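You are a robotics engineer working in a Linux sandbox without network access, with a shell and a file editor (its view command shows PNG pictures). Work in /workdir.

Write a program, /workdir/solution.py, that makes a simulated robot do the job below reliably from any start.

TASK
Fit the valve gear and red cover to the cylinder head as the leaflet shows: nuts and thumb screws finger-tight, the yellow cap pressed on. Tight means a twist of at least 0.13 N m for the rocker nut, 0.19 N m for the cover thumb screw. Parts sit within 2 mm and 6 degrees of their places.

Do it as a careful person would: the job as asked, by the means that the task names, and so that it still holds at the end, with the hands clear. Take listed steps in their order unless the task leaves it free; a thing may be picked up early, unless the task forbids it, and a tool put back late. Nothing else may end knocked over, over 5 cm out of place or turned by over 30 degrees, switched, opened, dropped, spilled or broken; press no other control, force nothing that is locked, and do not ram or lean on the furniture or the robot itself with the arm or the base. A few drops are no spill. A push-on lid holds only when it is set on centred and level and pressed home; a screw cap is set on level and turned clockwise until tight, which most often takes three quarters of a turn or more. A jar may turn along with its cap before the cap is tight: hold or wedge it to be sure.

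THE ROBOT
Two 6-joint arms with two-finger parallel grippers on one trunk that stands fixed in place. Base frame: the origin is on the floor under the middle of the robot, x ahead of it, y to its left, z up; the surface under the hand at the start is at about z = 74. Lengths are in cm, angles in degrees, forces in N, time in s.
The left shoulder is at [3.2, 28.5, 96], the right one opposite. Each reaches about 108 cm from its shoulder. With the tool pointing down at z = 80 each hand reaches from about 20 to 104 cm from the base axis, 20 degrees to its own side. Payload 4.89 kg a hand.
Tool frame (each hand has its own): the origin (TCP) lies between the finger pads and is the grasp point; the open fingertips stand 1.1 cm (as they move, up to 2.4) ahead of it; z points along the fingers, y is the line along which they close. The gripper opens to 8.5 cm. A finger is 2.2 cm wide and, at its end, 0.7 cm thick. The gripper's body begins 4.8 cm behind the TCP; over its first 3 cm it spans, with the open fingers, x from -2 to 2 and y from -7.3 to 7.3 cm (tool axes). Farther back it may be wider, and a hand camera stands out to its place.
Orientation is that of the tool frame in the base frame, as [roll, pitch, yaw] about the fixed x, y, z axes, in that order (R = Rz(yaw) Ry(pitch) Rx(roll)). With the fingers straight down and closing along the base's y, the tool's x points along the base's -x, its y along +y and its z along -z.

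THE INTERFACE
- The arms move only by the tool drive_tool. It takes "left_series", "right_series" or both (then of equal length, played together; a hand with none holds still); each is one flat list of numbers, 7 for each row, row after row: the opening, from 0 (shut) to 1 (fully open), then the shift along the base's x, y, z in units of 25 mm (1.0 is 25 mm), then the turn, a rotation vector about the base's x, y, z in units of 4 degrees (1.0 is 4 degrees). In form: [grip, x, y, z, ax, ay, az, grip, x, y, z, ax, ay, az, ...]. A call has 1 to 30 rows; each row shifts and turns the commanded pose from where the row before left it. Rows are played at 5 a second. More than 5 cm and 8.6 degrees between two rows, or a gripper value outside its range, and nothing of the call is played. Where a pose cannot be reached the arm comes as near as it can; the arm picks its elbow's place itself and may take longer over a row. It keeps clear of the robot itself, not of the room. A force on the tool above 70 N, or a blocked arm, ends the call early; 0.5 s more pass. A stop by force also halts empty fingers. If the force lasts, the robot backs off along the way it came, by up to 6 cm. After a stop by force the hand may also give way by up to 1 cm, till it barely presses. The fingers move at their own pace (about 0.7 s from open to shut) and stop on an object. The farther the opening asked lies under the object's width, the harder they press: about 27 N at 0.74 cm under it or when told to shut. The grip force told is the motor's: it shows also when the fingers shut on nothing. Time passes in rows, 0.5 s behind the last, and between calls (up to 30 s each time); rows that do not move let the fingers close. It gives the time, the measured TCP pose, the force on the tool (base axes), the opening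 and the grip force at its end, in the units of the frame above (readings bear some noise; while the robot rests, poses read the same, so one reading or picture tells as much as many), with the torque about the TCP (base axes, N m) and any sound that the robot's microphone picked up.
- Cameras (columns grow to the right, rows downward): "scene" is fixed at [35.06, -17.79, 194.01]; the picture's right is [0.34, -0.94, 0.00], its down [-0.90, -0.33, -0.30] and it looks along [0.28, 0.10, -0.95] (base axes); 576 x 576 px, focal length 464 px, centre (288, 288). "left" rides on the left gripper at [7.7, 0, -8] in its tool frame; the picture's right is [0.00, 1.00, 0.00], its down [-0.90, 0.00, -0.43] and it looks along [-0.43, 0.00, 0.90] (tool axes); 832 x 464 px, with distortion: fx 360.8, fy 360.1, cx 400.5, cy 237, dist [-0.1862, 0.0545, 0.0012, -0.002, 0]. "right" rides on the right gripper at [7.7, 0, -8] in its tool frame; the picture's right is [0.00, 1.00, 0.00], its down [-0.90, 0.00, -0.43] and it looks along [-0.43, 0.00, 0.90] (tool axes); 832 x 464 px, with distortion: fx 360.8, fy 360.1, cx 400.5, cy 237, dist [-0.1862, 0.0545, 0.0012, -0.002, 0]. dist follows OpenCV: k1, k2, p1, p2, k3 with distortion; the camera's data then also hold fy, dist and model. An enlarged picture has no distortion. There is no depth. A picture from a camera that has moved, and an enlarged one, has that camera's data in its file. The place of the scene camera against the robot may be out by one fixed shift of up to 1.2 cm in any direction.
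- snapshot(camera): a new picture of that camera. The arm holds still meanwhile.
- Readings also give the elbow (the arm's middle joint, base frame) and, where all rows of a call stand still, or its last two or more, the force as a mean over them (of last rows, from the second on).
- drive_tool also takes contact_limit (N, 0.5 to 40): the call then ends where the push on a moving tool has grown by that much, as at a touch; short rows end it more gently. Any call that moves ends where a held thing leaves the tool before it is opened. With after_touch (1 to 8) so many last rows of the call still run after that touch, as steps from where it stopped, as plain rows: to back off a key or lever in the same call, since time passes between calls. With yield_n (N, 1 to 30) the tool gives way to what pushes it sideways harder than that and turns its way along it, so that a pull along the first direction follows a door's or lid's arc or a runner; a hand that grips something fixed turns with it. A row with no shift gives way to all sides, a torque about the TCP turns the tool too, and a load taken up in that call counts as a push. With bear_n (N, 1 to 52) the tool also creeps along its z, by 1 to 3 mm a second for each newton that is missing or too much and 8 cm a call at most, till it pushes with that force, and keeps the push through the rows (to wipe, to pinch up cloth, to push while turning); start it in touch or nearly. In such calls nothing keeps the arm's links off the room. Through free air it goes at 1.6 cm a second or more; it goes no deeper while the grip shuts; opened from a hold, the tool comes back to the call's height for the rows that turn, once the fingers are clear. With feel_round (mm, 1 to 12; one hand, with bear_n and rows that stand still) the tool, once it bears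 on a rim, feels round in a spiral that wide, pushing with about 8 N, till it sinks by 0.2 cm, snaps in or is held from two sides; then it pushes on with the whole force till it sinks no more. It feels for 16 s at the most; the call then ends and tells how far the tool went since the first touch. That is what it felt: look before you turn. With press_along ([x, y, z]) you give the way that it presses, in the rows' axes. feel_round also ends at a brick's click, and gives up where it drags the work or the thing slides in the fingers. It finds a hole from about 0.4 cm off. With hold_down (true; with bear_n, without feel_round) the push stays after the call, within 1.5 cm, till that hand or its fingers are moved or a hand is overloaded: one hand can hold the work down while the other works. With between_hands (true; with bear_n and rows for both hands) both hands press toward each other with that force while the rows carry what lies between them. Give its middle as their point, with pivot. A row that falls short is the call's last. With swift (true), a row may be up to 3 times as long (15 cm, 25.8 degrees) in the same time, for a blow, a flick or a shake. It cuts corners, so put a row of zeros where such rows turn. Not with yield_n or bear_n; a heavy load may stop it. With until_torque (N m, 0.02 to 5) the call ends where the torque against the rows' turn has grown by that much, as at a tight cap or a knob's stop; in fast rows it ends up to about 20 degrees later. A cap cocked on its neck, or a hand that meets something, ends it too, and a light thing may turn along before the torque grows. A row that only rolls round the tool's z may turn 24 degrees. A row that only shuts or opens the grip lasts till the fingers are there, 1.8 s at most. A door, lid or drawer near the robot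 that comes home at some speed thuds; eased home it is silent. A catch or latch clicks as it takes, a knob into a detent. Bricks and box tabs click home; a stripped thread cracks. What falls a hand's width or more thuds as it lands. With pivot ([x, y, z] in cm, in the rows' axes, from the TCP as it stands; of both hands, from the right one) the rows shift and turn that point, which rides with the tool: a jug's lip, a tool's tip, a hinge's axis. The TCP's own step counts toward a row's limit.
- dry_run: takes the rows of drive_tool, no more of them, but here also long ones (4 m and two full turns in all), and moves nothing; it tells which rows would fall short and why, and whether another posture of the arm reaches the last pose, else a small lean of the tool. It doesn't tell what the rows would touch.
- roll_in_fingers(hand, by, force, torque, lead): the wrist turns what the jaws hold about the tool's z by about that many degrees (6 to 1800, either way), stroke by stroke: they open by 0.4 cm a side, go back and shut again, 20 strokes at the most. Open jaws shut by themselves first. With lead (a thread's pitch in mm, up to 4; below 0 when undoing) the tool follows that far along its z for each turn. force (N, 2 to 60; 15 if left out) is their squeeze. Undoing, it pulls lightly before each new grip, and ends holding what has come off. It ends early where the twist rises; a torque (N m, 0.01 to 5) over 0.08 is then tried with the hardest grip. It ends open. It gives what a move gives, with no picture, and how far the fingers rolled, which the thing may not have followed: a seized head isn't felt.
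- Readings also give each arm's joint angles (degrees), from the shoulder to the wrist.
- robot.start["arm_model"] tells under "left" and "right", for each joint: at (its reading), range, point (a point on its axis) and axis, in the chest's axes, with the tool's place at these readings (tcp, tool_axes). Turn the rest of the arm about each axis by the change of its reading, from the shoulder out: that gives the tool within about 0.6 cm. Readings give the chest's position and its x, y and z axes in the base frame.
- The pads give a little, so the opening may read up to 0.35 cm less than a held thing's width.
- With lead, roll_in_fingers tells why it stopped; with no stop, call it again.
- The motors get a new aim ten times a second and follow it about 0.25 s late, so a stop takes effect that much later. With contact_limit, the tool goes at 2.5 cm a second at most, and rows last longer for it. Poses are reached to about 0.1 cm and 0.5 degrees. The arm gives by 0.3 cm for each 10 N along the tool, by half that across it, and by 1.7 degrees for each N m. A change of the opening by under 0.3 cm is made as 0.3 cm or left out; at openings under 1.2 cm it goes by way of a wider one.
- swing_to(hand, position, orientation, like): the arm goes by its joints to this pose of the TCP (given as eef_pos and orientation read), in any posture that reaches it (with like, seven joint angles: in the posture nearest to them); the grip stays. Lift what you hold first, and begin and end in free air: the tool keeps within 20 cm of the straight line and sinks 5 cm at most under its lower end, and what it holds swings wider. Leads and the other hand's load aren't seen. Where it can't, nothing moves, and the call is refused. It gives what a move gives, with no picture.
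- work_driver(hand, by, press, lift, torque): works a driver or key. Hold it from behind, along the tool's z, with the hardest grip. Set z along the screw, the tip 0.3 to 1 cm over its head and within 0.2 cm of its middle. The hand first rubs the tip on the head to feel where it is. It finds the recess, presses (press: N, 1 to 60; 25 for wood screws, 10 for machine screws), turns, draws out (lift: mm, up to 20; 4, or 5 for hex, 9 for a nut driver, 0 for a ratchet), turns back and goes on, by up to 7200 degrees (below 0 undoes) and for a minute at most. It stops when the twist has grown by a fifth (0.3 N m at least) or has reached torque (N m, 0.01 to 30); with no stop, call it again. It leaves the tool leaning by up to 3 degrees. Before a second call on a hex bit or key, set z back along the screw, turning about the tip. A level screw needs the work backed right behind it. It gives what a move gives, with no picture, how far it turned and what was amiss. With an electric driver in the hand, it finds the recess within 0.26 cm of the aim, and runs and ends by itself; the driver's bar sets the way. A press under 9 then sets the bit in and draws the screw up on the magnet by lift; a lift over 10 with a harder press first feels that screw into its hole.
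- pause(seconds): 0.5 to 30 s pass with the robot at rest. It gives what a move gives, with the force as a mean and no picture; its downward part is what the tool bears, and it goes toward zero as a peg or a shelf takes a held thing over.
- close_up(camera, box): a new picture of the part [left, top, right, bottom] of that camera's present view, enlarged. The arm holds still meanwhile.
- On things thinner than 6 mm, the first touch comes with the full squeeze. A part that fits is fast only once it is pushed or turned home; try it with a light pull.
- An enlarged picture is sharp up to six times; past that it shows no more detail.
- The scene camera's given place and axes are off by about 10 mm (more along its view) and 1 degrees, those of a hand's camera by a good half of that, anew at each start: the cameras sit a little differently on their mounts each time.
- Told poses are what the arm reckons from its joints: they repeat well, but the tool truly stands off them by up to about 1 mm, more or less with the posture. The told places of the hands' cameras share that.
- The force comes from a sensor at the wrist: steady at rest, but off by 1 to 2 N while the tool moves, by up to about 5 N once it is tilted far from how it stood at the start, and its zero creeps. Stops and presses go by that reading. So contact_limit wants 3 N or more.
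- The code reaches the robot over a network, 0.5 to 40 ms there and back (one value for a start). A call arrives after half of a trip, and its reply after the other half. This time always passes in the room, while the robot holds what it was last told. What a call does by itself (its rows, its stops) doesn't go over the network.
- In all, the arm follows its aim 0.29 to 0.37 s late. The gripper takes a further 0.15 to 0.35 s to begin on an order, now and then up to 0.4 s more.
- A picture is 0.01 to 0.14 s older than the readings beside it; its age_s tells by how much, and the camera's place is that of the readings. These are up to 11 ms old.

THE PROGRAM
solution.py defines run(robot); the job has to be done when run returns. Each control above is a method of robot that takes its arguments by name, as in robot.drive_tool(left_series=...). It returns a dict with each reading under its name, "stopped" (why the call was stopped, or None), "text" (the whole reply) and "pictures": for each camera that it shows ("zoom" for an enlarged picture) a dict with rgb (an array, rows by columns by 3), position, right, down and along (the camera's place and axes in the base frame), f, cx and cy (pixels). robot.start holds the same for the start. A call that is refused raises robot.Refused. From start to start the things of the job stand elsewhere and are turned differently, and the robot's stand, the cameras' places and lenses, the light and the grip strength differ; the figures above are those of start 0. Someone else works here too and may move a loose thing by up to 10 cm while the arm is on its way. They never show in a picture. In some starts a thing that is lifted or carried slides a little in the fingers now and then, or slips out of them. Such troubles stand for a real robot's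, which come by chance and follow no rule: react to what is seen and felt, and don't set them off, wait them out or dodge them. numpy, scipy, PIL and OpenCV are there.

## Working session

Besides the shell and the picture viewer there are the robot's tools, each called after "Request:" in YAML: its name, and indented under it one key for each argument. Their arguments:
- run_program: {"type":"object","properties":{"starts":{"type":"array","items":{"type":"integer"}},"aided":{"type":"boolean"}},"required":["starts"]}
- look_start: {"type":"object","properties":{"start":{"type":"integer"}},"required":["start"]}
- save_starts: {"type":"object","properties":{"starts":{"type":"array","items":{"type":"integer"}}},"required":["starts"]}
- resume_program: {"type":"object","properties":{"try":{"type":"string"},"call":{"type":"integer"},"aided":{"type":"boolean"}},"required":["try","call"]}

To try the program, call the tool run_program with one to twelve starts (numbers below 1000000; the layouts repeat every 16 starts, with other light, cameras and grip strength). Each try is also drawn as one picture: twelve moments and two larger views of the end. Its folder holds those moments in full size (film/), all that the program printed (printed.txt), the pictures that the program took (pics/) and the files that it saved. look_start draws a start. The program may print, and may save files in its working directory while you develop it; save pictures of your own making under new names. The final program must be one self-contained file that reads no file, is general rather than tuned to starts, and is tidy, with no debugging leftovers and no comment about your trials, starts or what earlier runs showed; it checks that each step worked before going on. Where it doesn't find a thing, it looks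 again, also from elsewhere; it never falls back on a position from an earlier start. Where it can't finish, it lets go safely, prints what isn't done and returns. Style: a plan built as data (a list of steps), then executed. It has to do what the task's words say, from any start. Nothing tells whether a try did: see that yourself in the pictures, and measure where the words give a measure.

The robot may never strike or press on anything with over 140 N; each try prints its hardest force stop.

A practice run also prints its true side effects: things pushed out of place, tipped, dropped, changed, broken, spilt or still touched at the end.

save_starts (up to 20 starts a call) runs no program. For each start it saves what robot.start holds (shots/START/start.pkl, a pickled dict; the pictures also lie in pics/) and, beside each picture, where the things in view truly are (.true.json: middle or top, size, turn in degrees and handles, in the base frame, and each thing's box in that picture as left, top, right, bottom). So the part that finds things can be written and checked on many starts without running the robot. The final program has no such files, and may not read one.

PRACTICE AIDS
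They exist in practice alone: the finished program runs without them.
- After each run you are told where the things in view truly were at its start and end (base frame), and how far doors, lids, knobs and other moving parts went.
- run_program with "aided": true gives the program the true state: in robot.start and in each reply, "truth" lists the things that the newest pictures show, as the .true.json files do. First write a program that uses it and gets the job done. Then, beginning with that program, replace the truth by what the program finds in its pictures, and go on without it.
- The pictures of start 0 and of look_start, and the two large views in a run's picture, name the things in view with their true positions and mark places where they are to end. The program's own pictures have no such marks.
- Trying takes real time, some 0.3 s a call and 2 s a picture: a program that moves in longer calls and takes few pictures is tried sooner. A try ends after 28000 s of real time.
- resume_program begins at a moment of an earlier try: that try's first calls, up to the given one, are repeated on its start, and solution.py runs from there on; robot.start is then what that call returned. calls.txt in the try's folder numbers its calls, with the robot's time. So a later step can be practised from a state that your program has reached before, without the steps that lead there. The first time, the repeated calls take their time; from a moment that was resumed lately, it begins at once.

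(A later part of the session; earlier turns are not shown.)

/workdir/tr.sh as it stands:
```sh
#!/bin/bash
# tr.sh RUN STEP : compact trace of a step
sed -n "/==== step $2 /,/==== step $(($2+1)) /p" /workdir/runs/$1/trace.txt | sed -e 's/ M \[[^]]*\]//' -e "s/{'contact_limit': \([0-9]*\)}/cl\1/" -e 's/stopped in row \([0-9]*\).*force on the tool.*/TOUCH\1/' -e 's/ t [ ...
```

Request:
run_program:
  starts: [49,50,51,52,53,54,55,56,59,60,61,62]
  aided: true

```text
start 49: the program ran to its end; ended at 2054 s after 909 calls; force stops 0; side effects: none; picture: runs/023_start49/film.png
truly, at the start (base frame, cm): pushrod middle [73.6, 25.1, 78.2], turned -85.0 degrees; rocker arm middle [46.7, 6.1, 74.7], turned 145.0 degrees; pivot collar middle [53.5, 10.3, 74.5], turned -3.0 degrees; pushrod middle [74.0, 21.1, 78.2], turned -85.0 degrees; rocker arm middle [94.1, 26.1, 74.7], turned 144.0 degrees; pivot collar middle [50.8, -0.6, 74.5], turned 97.0 degrees; pushrod middle [74.3, 17.1, 78.2], turned -85.0 degrees; rocker arm middle [66.0, 13.5, 74.7], turned 148.0 degrees; pivot collar middle [45.7, -10.9, 74.5], turned 158.0 degrees; pushrod middle [74.7, 13.1, 78.2], turned -85.0 degrees; rocker arm middle [55.9, 30.5, 74.7], turned -52.0 degrees; pivot collar middle [48.9, -15.8, 74.5], turned 7.0 degrees; rocker cover middle [63.9, -44.6, 78.9], turned 31.0 degrees; rocker nut middle [51.6, -24.3, 74.7], turned -145.0 degrees; rocker nut middle [42.0, -26.4, 74.7], turned 171.0 degrees; rocker nut middle [47.8, -19.6, 74.7], turned 26.0 degrees
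truly, at the end (base frame, cm): pushrod middle [59.2, -0.8, 79.0], turned -75.0 degrees; rocker arm middle [62.2, -15.2, 83.0], turned -90.0 degrees; pivot collar middle [61.6, -0.8, 84.3], turned 13.0 degrees; pushrod middle [59.2, -5.6, 79.0], turned -90.0 degrees; rocker arm middle [62.2, -0.8, 83.0], turned -90.0 degrees; pivot collar middle [61.6, -10.4, 84.3], turned 98.0 degrees; pushrod middle [59.2, -10.4, 79.0], turned -90.0 degrees; rocker arm middle [62.2, -10.4, 83.0], turned -90.0 degrees; pivot collar middle [61.6, -5.6, 84.3], turned 127.0 degrees; pushrod middle [59.2, -15.2, 79.0], turned -90.0 degrees; rocker arm middle [62.2, -5.6, 83.0], turned -90.0 degrees; pivot collar middle [61.7, -15.2, 84.3], turned -38.0 degrees; rocker cover middle [63.9, -44.6, 78.9], turned 31.0 degrees; rocker nut middle [61.6, -15.2, 85.5], turned -141.0 degrees; rocker nut middle [42.0, -26.7, 74.8], turned -159.0 degrees; rocker nut middle [61.6, -10.4, 85.5], turned 40.0 degrees
(survey c131 v39 lacks ) [0 c131 v39] [1 c154 v46] [2 c178 v53] [3 c202 v60] [4 c225 v67] [5 c246 v73] [6 c266 v79] [7 c286 v85] [8 c312 v91] [9 c335 v97] [10 c357 v103] [11 c377 v109] [12 c399 v115] [13 c423 v121] [14 c446 v127] [15 c471 v133] Trying again: the nut slipped out of the right hand.
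(survey c538 v152 lacks nut) Trying again: no nut is in sight.
(survey c577 v164 lacks nut) Trying again: no nut is in sight.
(survey c631 v180 lacks nut) Trying again: no nut is in sight.
(survey c668 v192 lacks nut) Trying again: no nut is in sight.
(survey c722 v208 lacks nut) Trying again: no nut is in sight.
(survey c759 v220 lacks nut) Trying again: no nut is in sight.
(survey c814 v236 lacks nut) Trying again: no nut is in sight.
(survey c852 v248 lacks nut) Trying again: no nut is in sight.
(survey c906 v264 lacks nut) Trying again: no nut is in sight.
Stopped: the nut took too many tries. Not fitted: nut, cover, thumb screw, thumb screw, cap.

start 50: the program ran to its end; ended at 3018 s after 1153 calls; force stops 2, the hardest at 70 N; side effects: none; picture: runs/023_start50/film.png
truly, at the start (base frame, cm): pushrod middle [78.0, 41.0, 78.2], turned -90.0 degrees; rocker arm middle [80.5, 11.7, 74.7], turned -167.0 degrees; pivot collar middle [72.0, 41.0, 74.5], turned 80.0 degrees; pushrod middle [78.0, 37.0, 78.2], turned -90.0 degrees; rocker arm middle [89.7, 31.0, 74.7], turned -65.0 degrees; pivot collar middle [53.0, 15.6, 74.5], turned -124.0 degrees; pushrod middle [78.0, 33.0, 78.2], turned -90.0 degrees; rocker arm middle [58.5, 24.2, 74.7], turned -37.0 degrees; pivot collar middle [62.7, 35.2, 74.5], turned 145.0 degrees; pushrod middle [78.0, 29.0, 78.2], turned -90.0 degrees; rocker arm middle [80.1, -4.1, 74.7], turned 29.0 degrees; pivot collar middle [52.6, -8.9, 74.5], turned 53.0 degrees; rocker cover middle [66.0, -35.1, 78.9], turned -170.0 degrees; rocker nut middle [48.3, 14.5, 74.7], turned -34.0 degrees; rocker nut middle [55.7, -4.0, 74.7], turned -41.0 degrees; rocker nut middle [55.6, 0.1, 74.7], turned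 -178.0 degrees
truly, at the end (base frame, cm): pushrod middle [64.2, 9.2, 79.0], turned -105.0 degrees; rocker arm middle [67.1, -0.4, 83.0], turned -90.0 degrees; pivot collar middle [66.6, 9.2, 84.3], turned 80.0 degrees; pushrod middle [64.2, 4.4, 79.0], turned -72.0 degrees; rocker arm middle [67.2, 9.2, 83.0], turned -91.0 degrees; pivot collar middle [66.6, -0.4, 84.3], turned -156.0 degrees; pushrod middle [64.2, -0.4, 79.0], turned -90.0 degrees; rocker arm middle [67.1, 4.3, 83.0], turned -91.0 degrees; pivot collar middle [66.6, 4.4, 84.3], turned 145.0 degrees; pushrod middle [64.2, -5.2, 79.0], turned -90.0 degrees; rocker arm middle [67.1, -5.2, 83.0], turned -91.0 degrees; pivot collar middle [66.6, -5.3, 84.3], turned 38.0 degrees; rocker cover middle [67.1, 2.0, 84.7], turned -90.0 degrees; rocker nut middle [66.6, 4.4, 85.5], turned -83.0 degrees; rocker nut middle [66.6, -5.2, 85.5], turned -20.0 degrees; rocker nut middle [66.6, -0.4, 85.5], turned 156.0 degrees
(survey c130 v39 lacks ) [0 c130 v39] [1 c155 v46] [2 c178 v53] [3 c202 v60] [4 c228 v67] [5 c261 v73] [6 c287 v79] [7 c309 v85] [8 c329 v91] [9 c353 v97] [10 c376 v103] [11 c395 v109] [12 c415 v115] [13 c443 v121] [14 c470 v127] [15 c492 v133] [16 c519 v139] [17 c540 v143] [18 c540 v143] [19 c564 v149] Trying again: the thumb screw slipped out of the left hand.
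(survey c638 v168 lacks ) [20 c691 v176] Trying again: the right arm did not get through: .
(survey c736 v188 lacks ) Trying again: there is no way to take a thumb screw.
(survey c793 v204 lacks ) Trying again: the right arm did not get through: stopped in row 7 (right hand): the force on the tool passed its limit at 70 N (the readings are from after the stop); the commanded pose is now the measured one.
(survey c845 v216 lacks thumb screw) Trying again: no thumb screw is in sight.
(survey c903 v232 lacks ) Trying again: the right arm did not get through: .
(survey c951 v244 lacks ) Trying again: there is no way to take a thumb screw.
(survey c1007 v260 lacks ) Trying again: the right arm did not get through: stopped in row 7 (right hand): the force on the tool passed its limit at 70 N (the readings are from after the stop); the commanded pose is now the measured one.
(survey c1059 v272 lacks ) Trying again: there is no way to take a thumb screw.
(survey c1117 v288 lacks thumb screw) Trying again: no thumb screw is in sight.
(survey c1151 v300 lacks ) Trying again: there is no way to take a thumb screw.
Stopped: the thumb screw took too many tries. Not fitted: thumb screw, cap.

start 51: the program ran to its end; ended at 2764 s after 1058 calls; force stops 0; side effects: none; picture: runs/023_start51/film.png
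truly, at the start (base frame, cm): pushrod middle [63.2, 38.1, 78.2], turned -78.0 degrees; rocker arm middle [44.4, 7.7, 74.7], turned 78.0 degrees; pivot collar middle [68.2, 5.8, 74.5], turned -74.0 degrees; pushrod middle [64.0, 34.2, 78.2], turned -78.0 degrees; rocker arm middle [39.6, 16.9, 74.7], turned 103.0 degrees; pivot collar middle [52.1, 34.4, 74.5], turned 105.0 degrees; pushrod middle [64.9, 30.3, 78.2], turned -78.0 degrees; rocker arm middle [76.8, 35.0, 74.7], turned 108.0 degrees; pivot collar middle [46.5, 2.3, 74.5], turned -151.0 degrees; pushrod middle [65.7, 26.3, 78.2], turned -78.0 degrees; rocker arm middle [39.0, -0.1, 74.7], turned 75.0 degrees; pivot collar middle [55.4, 24.8, 74.5], turned 29.0 degrees; rocker cover middle [58.7, -31.9, 78.9], turned -3.0 degrees; rocker nut middle [49.1, -21.2, 74.7], turned -89.0 degrees; rocker nut middle [41.5, -9.2, 74.7], turned 158.0 degrees; rocker nut middle [44.6, -16.5, 74.7], turned 51.0 degrees
truly, at the end (base frame, cm): pushrod middle [54.2, 4.1, 79.0], turned -90.0 degrees; rocker arm middle [57.2, -5.3, 83.0], turned -89.0 degrees; pivot collar middle [56.6, -5.4, 84.3], turned -89.0 degrees; pushrod middle [54.2, -0.6, 79.0], turned -90.0 degrees; rocker arm middle [57.2, 4.3, 83.0], turned -90.0 degrees; pivot collar middle [56.7, 4.2, 84.3], turned 71.0 degrees; pushrod middle [54.2, -5.5, 79.0], turned -90.0 degrees; rocker arm middle [57.1, -0.7, 83.0], turned -89.0 degrees; pivot collar middle [56.6, -10.3, 84.3], turned -165.0 degrees; pushrod middle [54.3, -10.2, 79.0], turned -90.0 degrees; rocker arm middle [57.2, -10.2, 83.0], turned -90.0 degrees; pivot collar middle [56.6, -0.6, 84.3], turned -23.0 degrees; rocker cover middle [57.0, -2.9, 84.7], turned 90.0 degrees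; rocker nut middle [56.6, -10.2, 85.5], turned -21.0 degrees; rocker nut middle [56.6, -5.4, 85.5], turned 159.0 degrees; rocker nut middle [56.6, -0.6, 85.5], turned 41.0 degrees
(survey c130 v40 lacks ) [0 c130 v40] [1 c156 v47] [2 c181 v54] [3 c208 v61] [4 c234 v68] [5 c261 v74] [6 c283 v80] [7 c312 v86]   slide rocker 89 [-0.    0.01 -0.  ] [ -0.   -0.1 -10.2]
[8 c359 v96] [9 c378 v102] [10 c403 v108] [11 c422 v114] [12 c441 v120] [13 c467 v126] [14 c491 v132] [15 c515 v138] [16 c541 v144] [17 c541 v144] [18 c541 v144] [19 c564 v150] Trying again: the right arm did not get through: .
(survey c624 v166 lacks thumb screw) [20 c661 v173] Trying again: no thumb screw is in sight.
(survey c695 v185 lacks ) Trying again: there is no way to take a thumb screw.
(survey c748 v201 lacks thumb screw) Trying again: no thumb screw is in sight.
(survey c783 v213 lacks thumb screw) Trying again: no thumb screw is in sight.
(survey c838 v229 lacks thumb screw) Trying again: no thumb screw is in sight.
(survey c876 v241 lacks thumb screw) Trying again: no thumb screw is in sight.
(survey c931 v257 lacks thumb screw) Trying again: no thumb screw is in sight.
(survey c967 v269 lacks thumb screw) Trying again: no thumb screw is in sight.
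(survey c1021 v285 lacks thumb screw) Trying again: no thumb screw is in sight.
(survey c1055 v297 lacks ) Trying again: there is no way to take a thumb screw.
Stopped: the thumb screw took too many tries. Not fitted: thumb screw, cap.

start 52: the program ran to its end; ended at 2822 s after 1016 calls; force stops 0; side effects: none; picture: runs/023_start52/film.png
truly, at the start (base frame, cm): pushrod middle [73.0, 46.0, 78.2], turned -90.0 degrees; rocker arm middle [66.7, 30.0, 74.7], turned 177.0 degrees; pivot collar middle [52.1, 30.8, 74.5], turned 111.0 degrees; pushrod middle [73.0, 42.0, 78.2], turned -90.0 degrees; rocker arm middle [49.5, 6.2, 74.7], turned 69.0 degrees; pivot collar middle [74.0, 17.8, 74.5], turned -29.0 degrees; pushrod middle [73.0, 38.0, 78.2], turned -90.0 degrees; rocker arm middle [74.8, 8.5, 74.7], turned -170.0 degrees; pivot collar middle [50.5, 17.0, 74.5], turned 90.0 degrees; pushrod middle [73.0, 34.0, 78.2], turned -90.0 degrees; rocker arm middle [47.4, 43.0, 74.7], turned -151.0 degrees; pivot collar middle [58.3, 26.7, 74.5], turned 124.0 degrees; rocker cover middle [68.9, -26.6, 78.9], turned -100.0 degrees; rocker nut middle [51.4, -35.3, 74.7], turned 77.0 degrees; rocker nut middle [54.4, -19.7, 74.7], turned -140.0 degrees; rocker nut middle [43.3, -16.0, 74.7], turned -160.0 degrees
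truly, at the end (base frame, cm): pushrod middle [59.2, 14.2, 79.0], turned -105.0 degrees; rocker arm middle [62.2, 9.4, 83.0], turned -89.0 degrees; pivot collar middle [61.6, 14.2, 84.3], turned 111.0 degrees; pushrod middle [59.1, 9.4, 79.0], turned -90.0 degrees; rocker arm middle [62.2, -0.3, 83.0], turned -90.0 degrees; pivot collar middle [61.5, 4.6, 84.3], turned 1.0 degrees; pushrod middle [59.2, 4.6, 79.0], turned -120.0 degrees; rocker arm middle [62.1, 4.6, 83.0], turned -90.0 degrees; pivot collar middle [61.6, -0.2, 84.3], turned 45.0 degrees; pushrod middle [59.2, -0.2, 79.0], turned -90.0 degrees; rocker arm middle [62.1, 14.2, 83.0], turned -90.0 degrees; pivot collar middle [61.6, 9.4, 84.3], turned 123.0 degrees; rocker cover middle [62.0, 7.0, 84.7], turned -90.0 degrees; rocker nut middle [61.6, -0.2, 85.5], turned -140.0 degrees; rocker nut middle [61.6, 4.6, 85.5], turned -140.0 degrees; rocker nut middle [61.6, 9.4, 85.5], turned 39.0 degrees
(survey c132 v39 lacks ) [0 c132 v39] [1 c155 v46] [2 c181 v53] [3 c207 v60] [4 c232 v67] [5 c253 v73] [6 c272 v79] Trying again: a rocker is not where it was.
(survey c339 v97 lacks ) [7 c364 v103] [8 c383 v109] [9 c402 v115] [10 c422 v121] [11 c444 v127] [12 c466 v133] [13 c492 v139] [14 c514 v145]   slide nut 148 [ 0.53 -0.01  0.02] [-0.  0. -0.]
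Trying again: the nut does not go into its place.
(survey c608 v169 lacks )   slide nut 173 [ 0.63 -0.02  0.02] [-0. -0. -0.]
Trying again: the nut does not go into its place.
(survey c722 v198 lacks ) [15 c754 v205] [16 c781 v211] [17 c781 v211] [18 c781 v211] [19 c802 v217]   slide thumb screw 220 [ 0.45 -0.03  0.04] [-0.4  0.8 -1.3]
[20 c848 v226] [21 c887 v233] Trying again: the cap does not go into its place.
(survey c973 v255 lacks ) All parts are fitted.

start 53: the program ran to its end; ended at 2208 s after 981 calls; force stops 0; side effects: none; picture: runs/023_start53/film.png
truly, at the start (base frame, cm): pushrod middle [68.0, 31.0, 78.2], turned -90.0 degrees; rocker arm middle [78.8, 28.6, 74.7], turned 146.0 degrees; pivot collar middle [62.0, 34.4, 74.5], turned 51.0 degrees; pushrod middle [68.0, 27.0, 78.2], turned -90.0 degrees; rocker arm middle [40.1, 11.0, 74.7], turned -78.0 degrees; pivot collar middle [48.1, 11.1, 74.5], turned 171.0 degrees; pushrod middle [68.0, 23.0, 78.2], turned -90.0 degrees; rocker arm middle [49.5, 36.4, 74.7], turned 33.0 degrees; pivot collar middle [46.3, -4.4, 74.5], turned 135.0 degrees; pushrod middle [68.0, 19.0, 78.2], turned -90.0 degrees; rocker arm middle [43.8, 26.3, 74.7], turned -12.0 degrees; pivot collar middle [38.6, 35.3, 74.5], turned -138.0 degrees; rocker cover middle [63.2, -46.5, 78.9], turned 4.0 degrees; rocker nut middle [68.3, -4.1, 74.7], turned -23.0 degrees; rocker nut middle [45.3, 5.5, 74.7], turned -11.0 degrees; rocker nut middle [45.7, -22.7, 74.7], turned 18.0 degrees
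truly, at the end (base frame, cm): pushrod middle [54.2, -0.8, 79.0], turned -90.0 degrees; rocker arm middle [57.2, -5.6, 83.0], turned -90.0 degrees; pivot collar middle [56.6, -5.6, 84.3], turned 7.0 degrees; pushrod middle [54.2, -5.7, 79.0], turned -90.0 degrees; rocker arm middle [57.2, -15.2, 83.0], turned -88.0 degrees; pivot collar middle [56.6, -10.5, 84.3], turned 157.0 degrees; pushrod middle [54.2, -10.4, 79.0], turned -90.0 degrees; rocker arm middle [57.2, -0.8, 83.0], turned -90.0 degrees; pivot collar middle [56.6, -15.2, 84.3], turned 110.0 degrees; pushrod middle [54.2, -15.3, 79.0], turned -91.0 degrees; rocker arm middle [57.2, -10.4, 83.0], turned -91.0 degrees; pivot collar middle [56.6, -0.8, 84.3], turned 159.0 degrees; rocker cover middle [63.2, -46.5, 78.9], turned 4.0 degrees; rocker nut middle [66.2, -2.9, 74.8], turned -111.0 degrees; rocker nut middle [56.6, -10.4, 85.5], turned -21.0 degrees; rocker nut middle [56.6, -15.2, 85.5], turned -20.0 degrees
(survey c130 v40 lacks ) [0 c130 v40] [1 c157 v47] [2 c183 v54] [3 c209 v61] [4 c233 v68] [5 c259 v74]   slide rocker 77 [-0.01 -0.   -0.01] [-0.   0.   8.6]
[6 c292 v82] [7 c316 v88] [8 c339 v94] [9 c362 v100] [10 c383 v106] [11 c402 v112] [12 c428 v118] [13 c455 v124] Trying again: the nut slipped out of the left hand.
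(survey c528 v143 lacks nut) [14 c550 v149] [15 c573 v155] Trying again: no nut is in sight.
(survey c609 v167 lacks nut) Trying again: no nut is in sight.
(survey c665 v183 lacks nut) Trying again: no nut is in sight.
(survey c701 v195 lacks nut) Trying again: no nut is in sight.
(survey c761 v211 lacks nut) Trying again: no nut is in sight.
(survey c798 v223 lacks nut) Trying again: no nut is in sight.
(survey c854 v239 lacks nut) Trying again: no nut is in sight.
(survey c889 v251 lacks nut) Trying again: no nut is in sight.
(survey c943 v267 lacks nut) Trying again: no nut is in sight.
(survey c979 v279 lacks nut) Trying again: no nut is in sight.
Stopped: the nut took too many tries. Not fitted: nut, cover, thumb screw, thumb screw, cap.

start 54: the program ran to its end; ended at 2522 s after 1084 calls; force stops 0; side effects: none; picture: runs/023_start54/film.png
truly, at the start (base frame, cm): pushrod middle [70.7, 28.8, 78.2], turned -86.0 degrees; rocker arm middle [53.9, 32.9, 74.7], turned 76.0 degrees; pivot collar middle [66.3, 38.4, 74.5], turned 166.0 degrees; pushrod middle [71.0, 24.8, 78.2], turned -86.0 degrees; rocker arm middle [61.4, 17.2, 74.7], turned -108.0 degrees; pivot collar middle [43.4, -9.7, 74.5], turned 47.0 degrees; pushrod middle [71.3, 20.8, 78.2], turned -86.0 degrees; rocker arm middle [77.5, -9.0, 74.7], turned -157.0 degrees; pivot collar middle [51.3, -4.6, 74.5], turned 14.0 degrees; pushrod middle [71.6, 16.8, 78.2], turned -86.0 degrees; rocker arm middle [50.7, 17.5, 74.7], turned -2.0 degrees; pivot collar middle [72.1, -4.1, 74.5], turned 7.0 degrees; rocker cover middle [64.3, -36.0, 78.9], turned 1.0 degrees; rocker nut middle [54.1, 10.6, 74.7], turned 54.0 degrees; rocker nut middle [78.6, -30.4, 74.7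], turned -132.0 degrees; rocker nut middle [49.9, -34.8, 74.7], turned -101.0 degrees
truly, at the end (base frame, cm): pushrod middle [59.2, -0.9, 79.0], turned -90.0 degrees; rocker arm middle [62.1, -0.9, 83.0], turned -90.0 degrees; pivot collar middle [61.6, -0.9, 84.3], turned 126.0 degrees; pushrod middle [59.2, -5.6, 79.0], turned -90.0 degrees; rocker arm middle [62.2, -10.4, 83.0], turned -90.0 degrees; pivot collar middle [61.7, -5.6, 84.3], turned 24.0 degrees; pushrod middle [59.2, -10.4, 79.0], turned -90.0 degrees; rocker arm middle [62.2, -15.2, 83.0], turned -90.0 degrees; pivot collar middle [61.6, -15.2, 84.3], turned -2.0 degrees; pushrod middle [59.2, -15.2, 79.0], turned -90.0 degrees; rocker arm middle [62.2, -5.7, 83.0], turned -91.0 degrees; pivot collar middle [61.6, -10.5, 84.3], turned -35.0 degrees; rocker cover middle [64.3, -36.0, 78.9], turned 1.0 degrees; rocker nut middle [61.6, -10.4, 85.5], turned 38.0 degrees; rocker nut middle [61.6, -5.6, 85.5], turned 40.0 degrees; rocker nut middle [49.9, -34.8, 74.7], turned -101.0 degrees
(survey c129 v39 lacks ) [0 c129 v39] [1 c153 v46] [2 c176 v53] [3 c201 v60] [4 c226 v67] [5 c253 v73] [6 c277 v79] [7 c302 v85] [8 c327 v91] [9 c355 v97] Trying again: a collar is not where it was.
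(survey c416 v115 lacks ) [10 c443 v121] [11 c462 v127] [12 c485 v133] [13 c511 v139] [14 c538 v145] [15 c565 v151] Trying again: a nut is not where it was.
(survey c612 v165 lacks ) Trying again: a nut is not where it was.
(survey c678 v183 lacks ) Trying again: a nut is not where it was.
(survey c723 v197 lacks ) Trying again: a nut is not where it was.
(survey c788 v215 lacks ) Trying again: a nut is not where it was.
(survey c835 v229 lacks ) Trying again: a nut is not where it was.
(survey c903 v247 lacks ) Trying again: a nut is not where it was.
(survey c953 v262 lacks ) Trying again: a nut is not where it was.
(survey c1025 v281 lacks ) Trying again: a nut is not where it was.
(survey c1072 v295 lacks ) Trying again: a nut is not where it was.
Stopped: the nut took too many tries. Not fitted: nut, cover, thumb screw, thumb screw, cap.

start 55: the program ran to its end; ended at 2566 s after 918 calls; force stops 0; side effects: none; picture: runs/023_start55/film.png
truly, at the start (base frame, cm): pushrod middle [67.3, 28.3, 78.2], turned -93.0 degrees; rocker arm middle [79.2, 29.0, 74.7], turned -160.0 degrees; pivot collar middle [39.1, 1.1, 74.5], turned 152.0 degrees; pushrod middle [67.1, 24.3, 78.2], turned -93.0 degrees; rocker arm middle [81.5, 19.6, 74.7], turned -39.0 degrees; pivot collar middle [46.3, -7.6, 74.5], turned -97.0 degrees; pushrod middle [66.9, 20.3, 78.2], turned -93.0 degrees; rocker arm middle [52.6, 31.9, 74.7], turned -88.0 degrees; pivot collar middle [60.0, 22.5, 74.5], turned 150.0 degrees; pushrod middle [66.7, 16.3, 78.2], turned -93.0 degrees; rocker arm middle [53.3, 23.6, 74.7], turned 30.0 degrees; pivot collar middle [46.8, 10.8, 74.5], turned 14.0 degrees; rocker cover middle [72.9, -44.4, 78.9], turned 51.0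 degrees; rocker nut middle [63.2, -26.0, 74.7], turned 156.0 degrees; rocker nut middle [43.0, -12.5, 74.7], turned -27.0 degrees; rocker nut middle [42.5, -43.6, 74.7], turned -55.0 degrees
truly, at the end (base frame, cm): pushrod middle [54.2, -0.8, 79.0], turned -90.0 degrees; rocker arm middle [57.2, -5.6, 83.0], turned -92.0 degrees; pivot collar middle [56.6, -10.4, 84.3], turned 113.0 degrees; pushrod middle [54.2, -5.7, 79.0], turned -90.0 degrees; rocker arm middle [57.2, -0.8, 83.0], turned -91.0 degrees; pivot collar middle [56.6, -15.2, 84.3], turned -112.0 degrees; pushrod middle [54.2, -10.5, 79.0], turned -63.0 degrees; rocker arm middle [57.2, -10.4, 83.0], turned -90.0 degrees; pivot collar middle [56.6, -0.8, 84.3], turned 114.0 degrees; pushrod middle [54.2, -15.2, 79.0], turned -135.0 degrees; rocker arm middle [57.2, -15.2, 83.0], turned -91.0 degrees; pivot collar middle [56.5, -5.6, 84.3], turned -23.0 degrees; rocker cover middle [57.0, -8.0, 84.7], turned 90.0 degrees; rocker nut middle [56.6, -15.2, 85.5], turned 100.0 degrees; rocker nut middle [56.6, -10.4, 85.5], turned -21.0 degrees; rocker nut middle [56.6, -5.6, 85.5], turned 160.0 degrees
(survey c138 v40 lacks ) [0 c138 v40] [1 c165 v47] [2 c193 v54] [3 c220 v61] [4 c243 v68] [5 c269 v74]   slide rocker 77 [-0.01  0.01 -0.01] [-0.  -0.1  5.1]
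[6 c296 v82] Trying again: the rocker slipped out of the left hand.
(survey c361 v101 lacks ) [7 c396 v108] [8 c436 v118] [9 c459 v124] [10 c479 v130] [11 c503 v136] [12 c522 v142] [13 c548 v148] [14 c570 v154] [15 c595 v160] [16 c618 v166]   slide thumb screw 169 [ 0.06  0.02 -0.03] [-1.   8.6 -2.2]
Trying again: the thumb screw slipped out of the left hand.
(survey c691 v185 lacks ) [17 c715 v189] [18 c715 v189] [19 c738 v195]   slide thumb screw 198 [ 0.08  0.01 -0.02] [ 0.1 -3.9  0.7]
[20 c777 v204] Trying again: the thumb screw slipped out of the left hand.
(survey c842 v223 lacks ) [21 c887 v231] All parts are fitted.

start 56: the program ran to its end; ended at 2707 s after 919 calls; force stops 0; side effects: none; picture: runs/023_start56/film.png
truly, at the start (base frame, cm): pushrod middle [75.8, 34.8, 78.2], turned -84.0 degrees; rocker arm middle [81.6, 3.8, 74.7], turned 166.0 degrees; pivot collar middle [53.3, 4.6, 74.5], turned -126.0 degrees; pushrod middle [76.2, 30.9, 78.2], turned -84.0 degrees; rocker arm middle [50.1, -8.8, 74.7], turned 138.0 degrees; pivot collar middle [67.7, 22.3, 74.5], turned 91.0 degrees; pushrod middle [76.6, 26.9, 78.2], turned -84.0 degrees; rocker arm middle [60.0, 24.3, 74.7], turned 37.0 degrees; pivot collar middle [90.6, 37.7, 74.5], turned 160.0 degrees; pushrod middle [77.0, 22.9, 78.2], turned -84.0 degrees; rocker arm middle [49.3, 25.8, 74.7], turned 119.0 degrees; pivot collar middle [61.9, 34.4, 74.5], turned 68.0 degrees; rocker cover middle [78.7, -39.2, 78.9], turned 107.0 degrees; rocker nut middle [62.6, -46.2, 74.7], turned 145.0 degrees; rocker nut middle [56.6, -49.0, 74.7], turned 77.0 degrees; rocker nut middle [52.1, -22.7, 74.7], turned -72.0 degrees
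truly, at the end (base frame, cm): pushrod middle [64.2, 4.1, 79.0], turned -90.0 degrees; rocker arm middle [67.2, -5.5, 83.0], turned -90.0 degrees; pivot collar middle [66.6, -10.3, 84.3], turned -141.0 degrees; pushrod middle [64.2, -0.6, 79.0], turned -90.0 degrees; rocker arm middle [67.2, -10.1, 83.0], turned -90.0 degrees; pivot collar middle [66.6, -5.5, 84.3], turned 47.0 degrees; pushrod middle [64.2, -5.4, 79.0], turned -90.0 degrees; rocker arm middle [67.2, -0.6, 83.0], turned -93.0 degrees; pivot collar middle [66.5, 4.2, 84.3], turned 151.0 degrees; pushrod middle [64.2, -10.2, 79.0], turned -90.0 degrees; rocker arm middle [67.1, 4.2, 83.0], turned -89.0 degrees; pivot collar middle [66.6, -0.7, 84.3], turned 22.0 degrees; rocker cover middle [67.0, -3.0, 84.7], turned 90.0 degrees; rocker nut middle [66.6, -5.4, 85.5], turned -81.0 degrees; rocker nut middle [66.6, -10.2, 85.5], turned -80.0 degrees; cover thumb screw middle [67.0, -12.6, 84.6], turned 122.0 degrees
(survey c129 v39 lacks thumb screw) (survey c180 v55 lacks thumb screw) [0 c180 v55] [1 c207 v62] [2 c231 v69] [3 c259 v76] [4 c284 v83] [5 c307 v89] [6 c330 v95] [7 c351 v101] [8 c373 v107] [9 c396 v113] [10 c419 v119] [11 c440 v125] Trying again: a collar is not where it was.
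(survey c484 v139 lacks thumb screw) [12 c508 v145] [13 c539 v151] [14 c561 v157] [15 c585 v163] [16 c607 v169] Trying again: a thumb screw is not in sight.
(survey c664 v185 lacks thumb screw) Trying again: a thumb screw is not in sight.
(survey c698 v197 lacks ) [17 c698 v197] [18 c698 v197] [19 c720 v203] [20 c764 v210] Trying again: there is no way to take a thumb screw.
(survey c820 v226 lacks ) [21 c887 v237] All parts are fitted.

start 59: the program ran to its end; ended at 1573 s after 809 calls; force stops 0; side effects: none; picture: runs/023_start59/film.png
truly, at the start (base frame, cm): pushrod middle [86.5, 35.3, 78.2], turned -95.0 degrees; rocker arm middle [64.7, 19.7, 74.7], turned 41.0 degrees; pivot collar middle [94.6, 37.4, 74.5], turned 169.0 degrees; pushrod middle [86.1, 31.4, 78.2], turned -95.0 degrees; rocker arm middle [56.2, 4.1, 74.7], turned -91.0 degrees; pivot collar middle [78.2, 14.4, 74.5], turned -117.0 degrees; pushrod middle [85.7, 27.4, 78.2], turned -95.0 degrees; rocker arm middle [88.4, 3.9, 74.7], turned 37.0 degrees; pivot collar middle [72.6, 24.9, 74.5], turned -48.0 degrees; pushrod middle [85.4, 23.4, 78.2], turned -95.0 degrees; rocker arm middle [54.5, -3.7, 74.7], turned -128.0 degrees; pivot collar middle [62.4, 33.6, 74.5], turned -35.0 degrees; rocker cover middle [84.4, -42.0, 78.9], turned 4.0 degrees; rocker nut middle [83.8, -17.6, 74.7], turned -137.0 degrees; rocker nut middle [62.3, -41.5, 74.7], turned 14.0 degrees; rocker nut middle [53.1, -32.8, 74.7], turned -22.0 degrees
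truly, at the end (base frame, cm): pushrod middle [69.2, 4.2, 79.0], turned -105.0 degrees; rocker arm middle [56.0, 9.9, 75.2], turned 175.0 degrees; pivot collar middle [94.6, 37.4, 74.5], turned 169.0 degrees; pushrod middle [69.2, -0.7, 79.0], turned -90.0 degrees; rocker arm middle [72.2, -5.5, 83.0], turned -89.0 degrees; pivot collar middle [78.2, 14.4, 74.5], turned -117.0 degrees; pushrod middle [69.2, -5.4, 79.0], turned -90.0 degrees; rocker arm middle [72.1, -0.6, 83.0], turned -89.0 degrees; pivot collar middle [72.6, 24.9, 74.5], turned -48.0 degrees; pushrod middle [69.2, -10.2, 79.0], turned -90.0 degrees; rocker arm middle [72.2, -10.3, 83.0], turned -91.0 degrees; pivot collar middle [62.4, 33.6, 74.5], turned -35.0 degrees; rocker cover middle [84.4, -42.0, 78.9], turned 4.0 degrees; rocker nut middle [83.8, -17.6, 74.7], turned -137.0 degrees; rocker nut middle [62.3, -41.5, 74.7], turned 14.0 degrees; rocker nut middle [53.1, -32.8, 74.7], turned -22.0 degrees
(survey c125 v38 lacks ) [0 c125 v38] [1 c150 v45] [2 c176 v52] [3 c199 v59] [4 c223 v66] [5 c245 v72] [6 c268 v78] Trying again: the rocker slipped out of the right hand.
(survey c337 v97 lacks rocker thumb screw) [7 c392 v108] Trying again: no rocker is in sight.
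(survey c432 v120 lacks rocker thumb screw) Trying again: no rocker is in sight.
(survey c486 v136 lacks rocker thumb screw) Trying again: no rocker is in sight.
(survey c528 v148 lacks rocker) Trying again: no rocker is in sight.
(survey c588 v164 lacks rocker) Trying again: no rocker is in sight.
(survey c626 v176 lacks rocker) Trying again: no rocker is in sight.
(survey c682 v192 lacks rocker thumb screw) Trying again: no rocker is in sight.
(survey c718 v204 lacks rocker) Trying again: no rocker is in sight.
(survey c773 v220 lacks rocker) Trying again: no rocker is in sight.
(survey c807 v232 lacks rocker) Trying again: no rocker is in sight.
Stopped: the rocker took too many tries. Not fitted: rocker, collar, collar, collar, collar, nut, nut, nut, nut, cover, thumb screw, thumb screw, cap.

start 60: the program ran to its end; ended at 2321 s after 1016 calls; force stops 0; side effects: none; picture: runs/023_start60/film.png
truly, at the start (base frame, cm): pushrod middle [86.8, 38.4, 78.2], turned -86.0 degrees; rocker arm middle [65.9, 25.9, 74.7], turned 60.0 degrees; pivot collar middle [60.7, 18.2, 74.5], turned -91.0 degrees; pushrod middle [87.1, 34.4, 78.2], turned -86.0 degrees; rocker arm middle [85.1, 7.4, 74.7], turned 6.0 degrees; pivot collar middle [51.9, 13.7, 74.5], turned -95.0 degrees; pushrod middle [87.4, 30.4, 78.2], turned -86.0 degrees; rocker arm middle [68.2, 39.3, 74.7], turned -19.0 degrees; pivot collar middle [55.1, -7.1, 74.5], turned -79.0 degrees; pushrod middle [87.7, 26.4, 78.2], turned -86.0 degrees; rocker arm middle [79.7, 17.5, 74.7], turned 16.0 degrees; pivot collar middle [66.0, 19.8, 74.5], turned 82.0 degrees; rocker cover middle [81.5, -32.9, 78.9], turned 89.0 degrees; rocker nut middle [69.5, -39.4, 74.7], turned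 153.0 degrees; rocker nut middle [54.6, -39.5, 74.7], turned 80.0 degrees; rocker nut middle [70.7, -32.9, 74.7], turned 178.0 degrees
truly, at the end (base frame, cm): pushrod middle [69.2, 4.1, 79.0], turned -90.0 degrees; rocker arm middle [72.2, -0.6, 83.0], turned -90.0 degrees; pivot collar middle [71.6, -0.6, 84.3], turned -111.0 degrees; pushrod middle [69.2, -0.6, 79.0], turned -90.0 degrees; rocker arm middle [72.2, -10.2, 83.0], turned -90.0 degrees; pivot collar middle [71.6, 4.1, 84.3], turned -95.0 degrees; pushrod middle [69.2, -5.4, 79.0], turned -90.0 degrees; rocker arm middle [72.1, 4.2, 83.0], turned -90.0 degrees; pivot collar middle [71.6, -10.2, 84.3], turned -112.0 degrees; pushrod middle [69.1, -10.2, 79.0], turned -107.0 degrees; rocker arm middle [72.2, -5.4, 83.0], turned -90.0 degrees; pivot collar middle [71.6, -5.4, 84.3], turned 52.0 degrees; rocker cover middle [81.5, -32.9, 78.9], turned 89.0 degrees; rocker nut middle [71.6, -5.4, 85.5], turned 160.0 degrees; rocker nut middle [71.6, -0.6, 85.5], turned 100.0 degrees; rocker nut middle [70.7, -32.9, 74.7], turned 178.0 degrees
(survey c127 v37 lacks ) [0 c127 v37] [1 c152 v44] [2 c177 v51] [3 c201 v58] [4 c225 v65] [5 c245 v71] [6 c264 v77] [7 c286 v83] [8 c307 v89] [9 c333 v95] [10 c356 v101] [11 c375 v107] [12 c394 v113] [13 c421 v119] [14 c444 v125] [15 c467 v131] Trying again: a nut is not where it was.
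(survey c532 v150 lacks ) Trying again: a nut is not where it was.
(survey c582 v164 lacks ) Trying again: a nut is not where it was.
(survey c651 v183 lacks ) Trying again: a nut is not where it was.
(survey c698 v197 lacks ) Trying again: a nut is not where it was.
(survey c765 v216 lacks ) Trying again: a nut is not where it was.
(survey c816 v231 lacks ) Trying again: a nut is not where it was.
(survey c883 v250 lacks ) Trying again: a nut is not where it was.
(survey c932 v264 lacks ) Trying again: a nut is not where it was.
(survey c1001 v282 lacks ) Trying again: a nut is not where it was.
Stopped: the nut took too many tries. Not fitted: nut, cover, thumb screw, thumb screw, cap.

start 61: the program ran to its end; ended at 2181 s after 712 calls; force stops 0; side effects: none; picture: runs/023_start61/film.png
truly, at the start (base frame, cm): pushrod middle [78.0, 31.0, 78.2], turned -90.0 degrees; rocker arm middle [64.9, 30.4, 74.7], turned 112.0 degrees; pivot collar middle [53.9, 20.9, 74.5], turned -173.0 degrees; pushrod middle [78.0, 27.0, 78.2], turned -90.0 degrees; rocker arm middle [53.0, 1.3, 74.7], turned -175.0 degrees; pivot collar middle [65.0, 24.6, 74.5], turned -57.0 degrees; pushrod middle [78.0, 23.0, 78.2], turned -90.0 degrees; rocker arm middle [88.3, 21.2, 74.7], turned -132.0 degrees; pivot collar middle [47.1, 7.8, 74.5], turned 149.0 degrees; pushrod middle [78.0, 19.0, 78.2], turned -90.0 degrees; rocker arm middle [59.4, 14.2, 74.7], turned 99.0 degrees; pivot collar middle [54.5, -11.5, 74.5], turned 151.0 degrees; rocker cover middle [78.7, -47.7, 78.9], turned -165.0 degrees; rocker nut middle [88.4, -30.5, 74.7], turned 52.0 degrees; rocker nut middle [56.4, -20.1, 74.7], turned -110.0 degrees; rocker nut middle [55.5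, -41.9, 74.7], turned -140.0 degrees
truly, at the end (base frame, cm): pushrod middle [64.2, -0.9, 79.0], turned -90.0 degrees; rocker arm middle [67.2, -0.8, 83.0], turned -89.0 degrees; pivot collar middle [66.6, -5.6, 84.3], turned 158.0 degrees; pushrod middle [64.2, -5.6, 79.0], turned -90.0 degrees; rocker arm middle [67.2, -15.2, 83.0], turned -90.0 degrees; pivot collar middle [66.6, -0.8, 84.3], turned -104.0 degrees; pushrod middle [64.2, -10.5, 79.0], turned -90.0 degrees; rocker arm middle [67.2, -5.6, 83.0], turned -90.0 degrees; pivot collar middle [66.6, -10.4, 84.3], turned 111.0 degrees; pushrod middle [64.2, -15.2, 79.0], turned -90.0 degrees; rocker arm middle [67.2, -10.5, 83.0], turned -90.0 degrees; pivot collar middle [66.7, -15.2, 84.3], turned 136.0 degrees; rocker cover middle [67.0, -8.1, 84.7], turned -90.0 degrees; rocker nut middle [66.6, -5.6, 85.5], turned -20.0 degrees; rocker nut middle [66.6, -15.2, 85.5], turned -139.0 degrees; rocker nut middle [66.6, -0.8, 85.5], turned -140.0 degrees
(survey c135 v39 lacks ) [0 c135 v39] [1 c161 v46] [2 c185 v53] [3 c208 v60] [4 c234 v67] [5 c256 v73] [6 c277 v79] [7 c297 v85] [8 c319 v91] [9 c345 v97] [10 c366 v103] [11 c388 v109] [12 c409 v115] [13 c433 v121] [14 c454 v127] [15 c478 v133] [16 c502 v139] [17 c502 v139] [18 c502 v139] [19 c522 v145] Trying again: a thumb screw is not where it was.
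(survey c582 v162 lacks ) [20 c622 v169]   slide thumb screw 172 [-0.04 -0.01  0.05] [-0.   7.7 -1.5]
  slide thumb screw 176 [0.01 0.   0.01] [ 0.1 -2.9  0.7]
[21 c683 v180] All parts are fitted.

start 62: the program ran to its end; ended at 2188 s after 691 calls; force stops 0; side effects: none; picture: runs/023_start62/film.png
truly, at the start (base frame, cm): pushrod middle [73.0, 36.0, 78.2], turned -90.0 degrees; rocker arm middle [89.8, 38.7, 74.7], turned -5.0 degrees; pivot collar middle [73.3, 5.3, 74.5], turned 16.0 degrees; pushrod middle [73.0, 32.0, 78.2], turned -90.0 degrees; rocker arm middle [52.6, 18.0, 74.7], turned 74.0 degrees; pivot collar middle [50.5, 28.9, 74.5], turned 63.0 degrees; pushrod middle [73.0, 28.0, 78.2], turned -90.0 degrees; rocker arm middle [49.4, 0.9, 74.7], turned 126.0 degrees; pivot collar middle [64.1, 35.7, 74.5], turned -138.0 degrees; pushrod middle [73.0, 24.0, 78.2], turned -90.0 degrees; rocker arm middle [85.6, 29.2, 74.7], turned 37.0 degrees; pivot collar middle [44.9, -8.4, 74.5], turned -117.0 degrees; rocker cover middle [69.2, -39.7, 78.9], turned 148.0 degrees; rocker nut middle [55.9, -23.8, 74.7], turned 59.0 degrees; rocker nut middle [46.5, -14.9, 74.7], turned 131.0 degrees; rocker nut middle [72.2, -10.4, 74.7], turned -178.0 degrees
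truly, at the end (base frame, cm): pushrod middle [59.2, 4.2, 79.0], turned -83.0 degrees; rocker arm middle [62.2, 4.1, 83.0], turned -91.0 degrees; pivot collar middle [61.6, -5.4, 84.3], turned 0.0 degrees; pushrod middle [59.2, -0.7, 79.0], turned -90.0 degrees; rocker arm middle [62.2, -5.4, 83.0], turned -90.0 degrees; pivot collar middle [61.6, -0.6, 84.3], turned 21.0 degrees; pushrod middle [59.2, -5.4, 79.0], turned -90.0 degrees; rocker arm middle [62.1, -10.2, 83.0], turned -90.0 degrees; pivot collar middle [61.6, 4.2, 84.3], turned 176.0 degrees; pushrod middle [59.2, -10.2, 79.0], turned -91.0 degrees; rocker arm middle [62.2, -0.7, 83.0], turned -91.0 degrees; pivot collar middle [61.6, -10.3, 84.3], turned -147.0 degrees; rocker cover middle [62.0, -3.0, 84.7], turned -90.0 degrees; rocker nut middle [61.6, -0.6, 85.5], turned 101.0 degrees; rocker nut middle [61.6, -5.4, 85.5], turned 101.0 degrees; rocker nut middle [61.6, -10.2, 85.5], turned 40.0 degrees
(survey c138 v40 lacks ) [0 c138 v40] [1 c164 v47] [2 c191 v54] [3 c217 v61]   slide pushrod 64 [ 0.01 -0.01  0.  ] [  0.5 -15.1   0.1]
  slide pushrod 67 [0.02 0.02 0.02] [-0.6 16.4 -0.1]
[4 c263 v71] [5 c284 v77] [6 c304 v83] [7 c325 v89] [8 c348 v95] [9 c370 v101] [10 c395 v107] [11 c418 v113] [12 c439 v119] [13 c465 v125] [14 c486 v131] [15 c513 v137] [16 c535 v143] [17 c535 v143] [18 c556 v147] [19 c580 v153] [20 c621 v160] [21 c661 v167] All parts are fitted.
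```

```bash
cd /workdir; cp -r src /tmp/src_023; for r in 023_start54 023_start60; do echo == $r; grep -a -A22 "   stock" runs/$r/trace.txt | grep -a "^      nut" | tr -s ' ' | tr '\n' ';'; echo; ./tr.sh $r 15 | grep -a -A1 "view.*sight$" | grep -av "^--" | head -12; done; cd dev;  python v.py 023_start54 151 152 165 166 c2; cp ../view/a.png ../view/b.png;  python v.py 023_start60 131 132 133 150 151 164 c3
```

```text
== 023_start54
 nut [ 49.9 -34.75 74.8 ] 1.07 ; nut [ 78.56 -30.38 74.8 ] 1.07 ; nut [54.1 10.56 74.8 ] 1.05 ; nut [ 76.43 -19.84 74.8 ] 0.99 ; nut [ 78.65 -30.39 74.8 ] 1.08 ; nut [ 76.43 -19.83 74.8 ] 1.07 ; nut [54.11 10.56 74.8 ] 1.06 ; nut [ 49.84 -34.75 74.8 ] 1.04 ; nut [ 49.9 -34.75 74.8 ] 1.05; nut [ 49.85 -34.75 74.8 ] 1.03; nut [ 49.9 -34.74 74.8 ] 1.05; nut [ 49.87 -34.75 74.8 ] 1.04; nut [ 49.9 -34.75 74.8 ] 1.06; nut [ 49.87 -34.75 74.8 ] 1.04; nut [ 49.9 -34.74 74.8 ] 1.07 ; nut [ 49.84 -34.76 74.8 ] 1.04; nut [ 49.9 -34.76 74.8 ] 1.06;
 view 151 sight
 fit nut [ 49.85 -34.73 74. ] yaw 19.2 axis [0. 0. 1.] moved [0.01 0.02 0. ] edges 0.78
 view 152 sight
 fit nut [ 49.85 -34.72 74. ] yaw 19.3 axis [0. 0. 1.] moved [0. 0. 0.] edges 0.65
 view 165 sight
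 fit nut [ 49.87 -34.72 74. ] yaw 19.3 axis [0. 0. 1.] moved [-0.02 -0.03 0. ] edges 0.78
 view 166 sight
 fit nut [ 49.83 -34.71 74. ] yaw 19.3 axis [0. 0. 1.] moved [0.06 0.02 0. ] edges 0.62
 view 183 sight
 fit nut [ 49.88 -34.72 74. ] yaw 19.2 axis [0. 0. 1.] moved [-0.03 -0.03 0. ] edges 0.78
 view 184 sight
 fit nut [ 49.87 -34.72 74. ] yaw 19.2 axis [0. 0. 1.] moved [-0.01 0. 0. ] edges 0.65
== 023_start60
 nut [ 53.74 -30.1 74.8 ] 1.09 ; nut [ 70.71 -32.89 74.8 ] 1.08 ; nut [ 54.53 -39.47 74.8 ] 1.06 ; nut [ 69.49 -39.4 74.8 ] 1.05 ; nut [ 70.71 -32.91 74.8 ] 1.06; nut [ 70.72 -32.89 74.8 ] 1.07; nut [ 70.73 -32.89 74.8 ] 1.08; nut [ 70.71 -32.89 74.8 ] 1.07; nut [ 70.73 -32.9 74.8 ] 1.07; nut [ 70.72 -32.88 74.8 ] 1.06; nut [ 70.72 -32.9 74.8 ] 1.06; nut [ 70.72 -32.88 74.8 ] 1.06; nut [ 70.72 -32.91 74.8 ] 1.06;
 view 131 sight
 fit nut [ 70.76 -32.86 74. ] yaw -1.2 axis [0. 0. 1.] moved [0.05 0.03 0. ] edges 0.82
 view 132 sight
 fit nut [ 70.75 -32.86 74. ] yaw -1.6 axis [0. 0. 1.] moved [0.09 0. 0. ] edges 0.80
 view 133 sight
 fit nut [ 70.72 -32.86 74. ] yaw -1.9 axis [0. 0. 1.] moved [-0.03 0. 0. ] edges 0.74
 view 150 sight
 fit nut [ 70.74 -32.87 74. ] yaw -2.9 axis [0. 0. 1.] moved [0.03 0.04 0. ] edges 0.82
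 view 151 sight
 fit nut [ 70.75 -32.87 74. ] yaw -2.2 axis [0. 0. 1.] moved [ 0.11 -0.1 0. ] edges 0.76
 view 164 sight
 fit nut [ 70.73 -32.88 74. ] yaw -2.6 axis [0. 0. 1.] moved [0.01 0.02 0. ] edges 0.82
```

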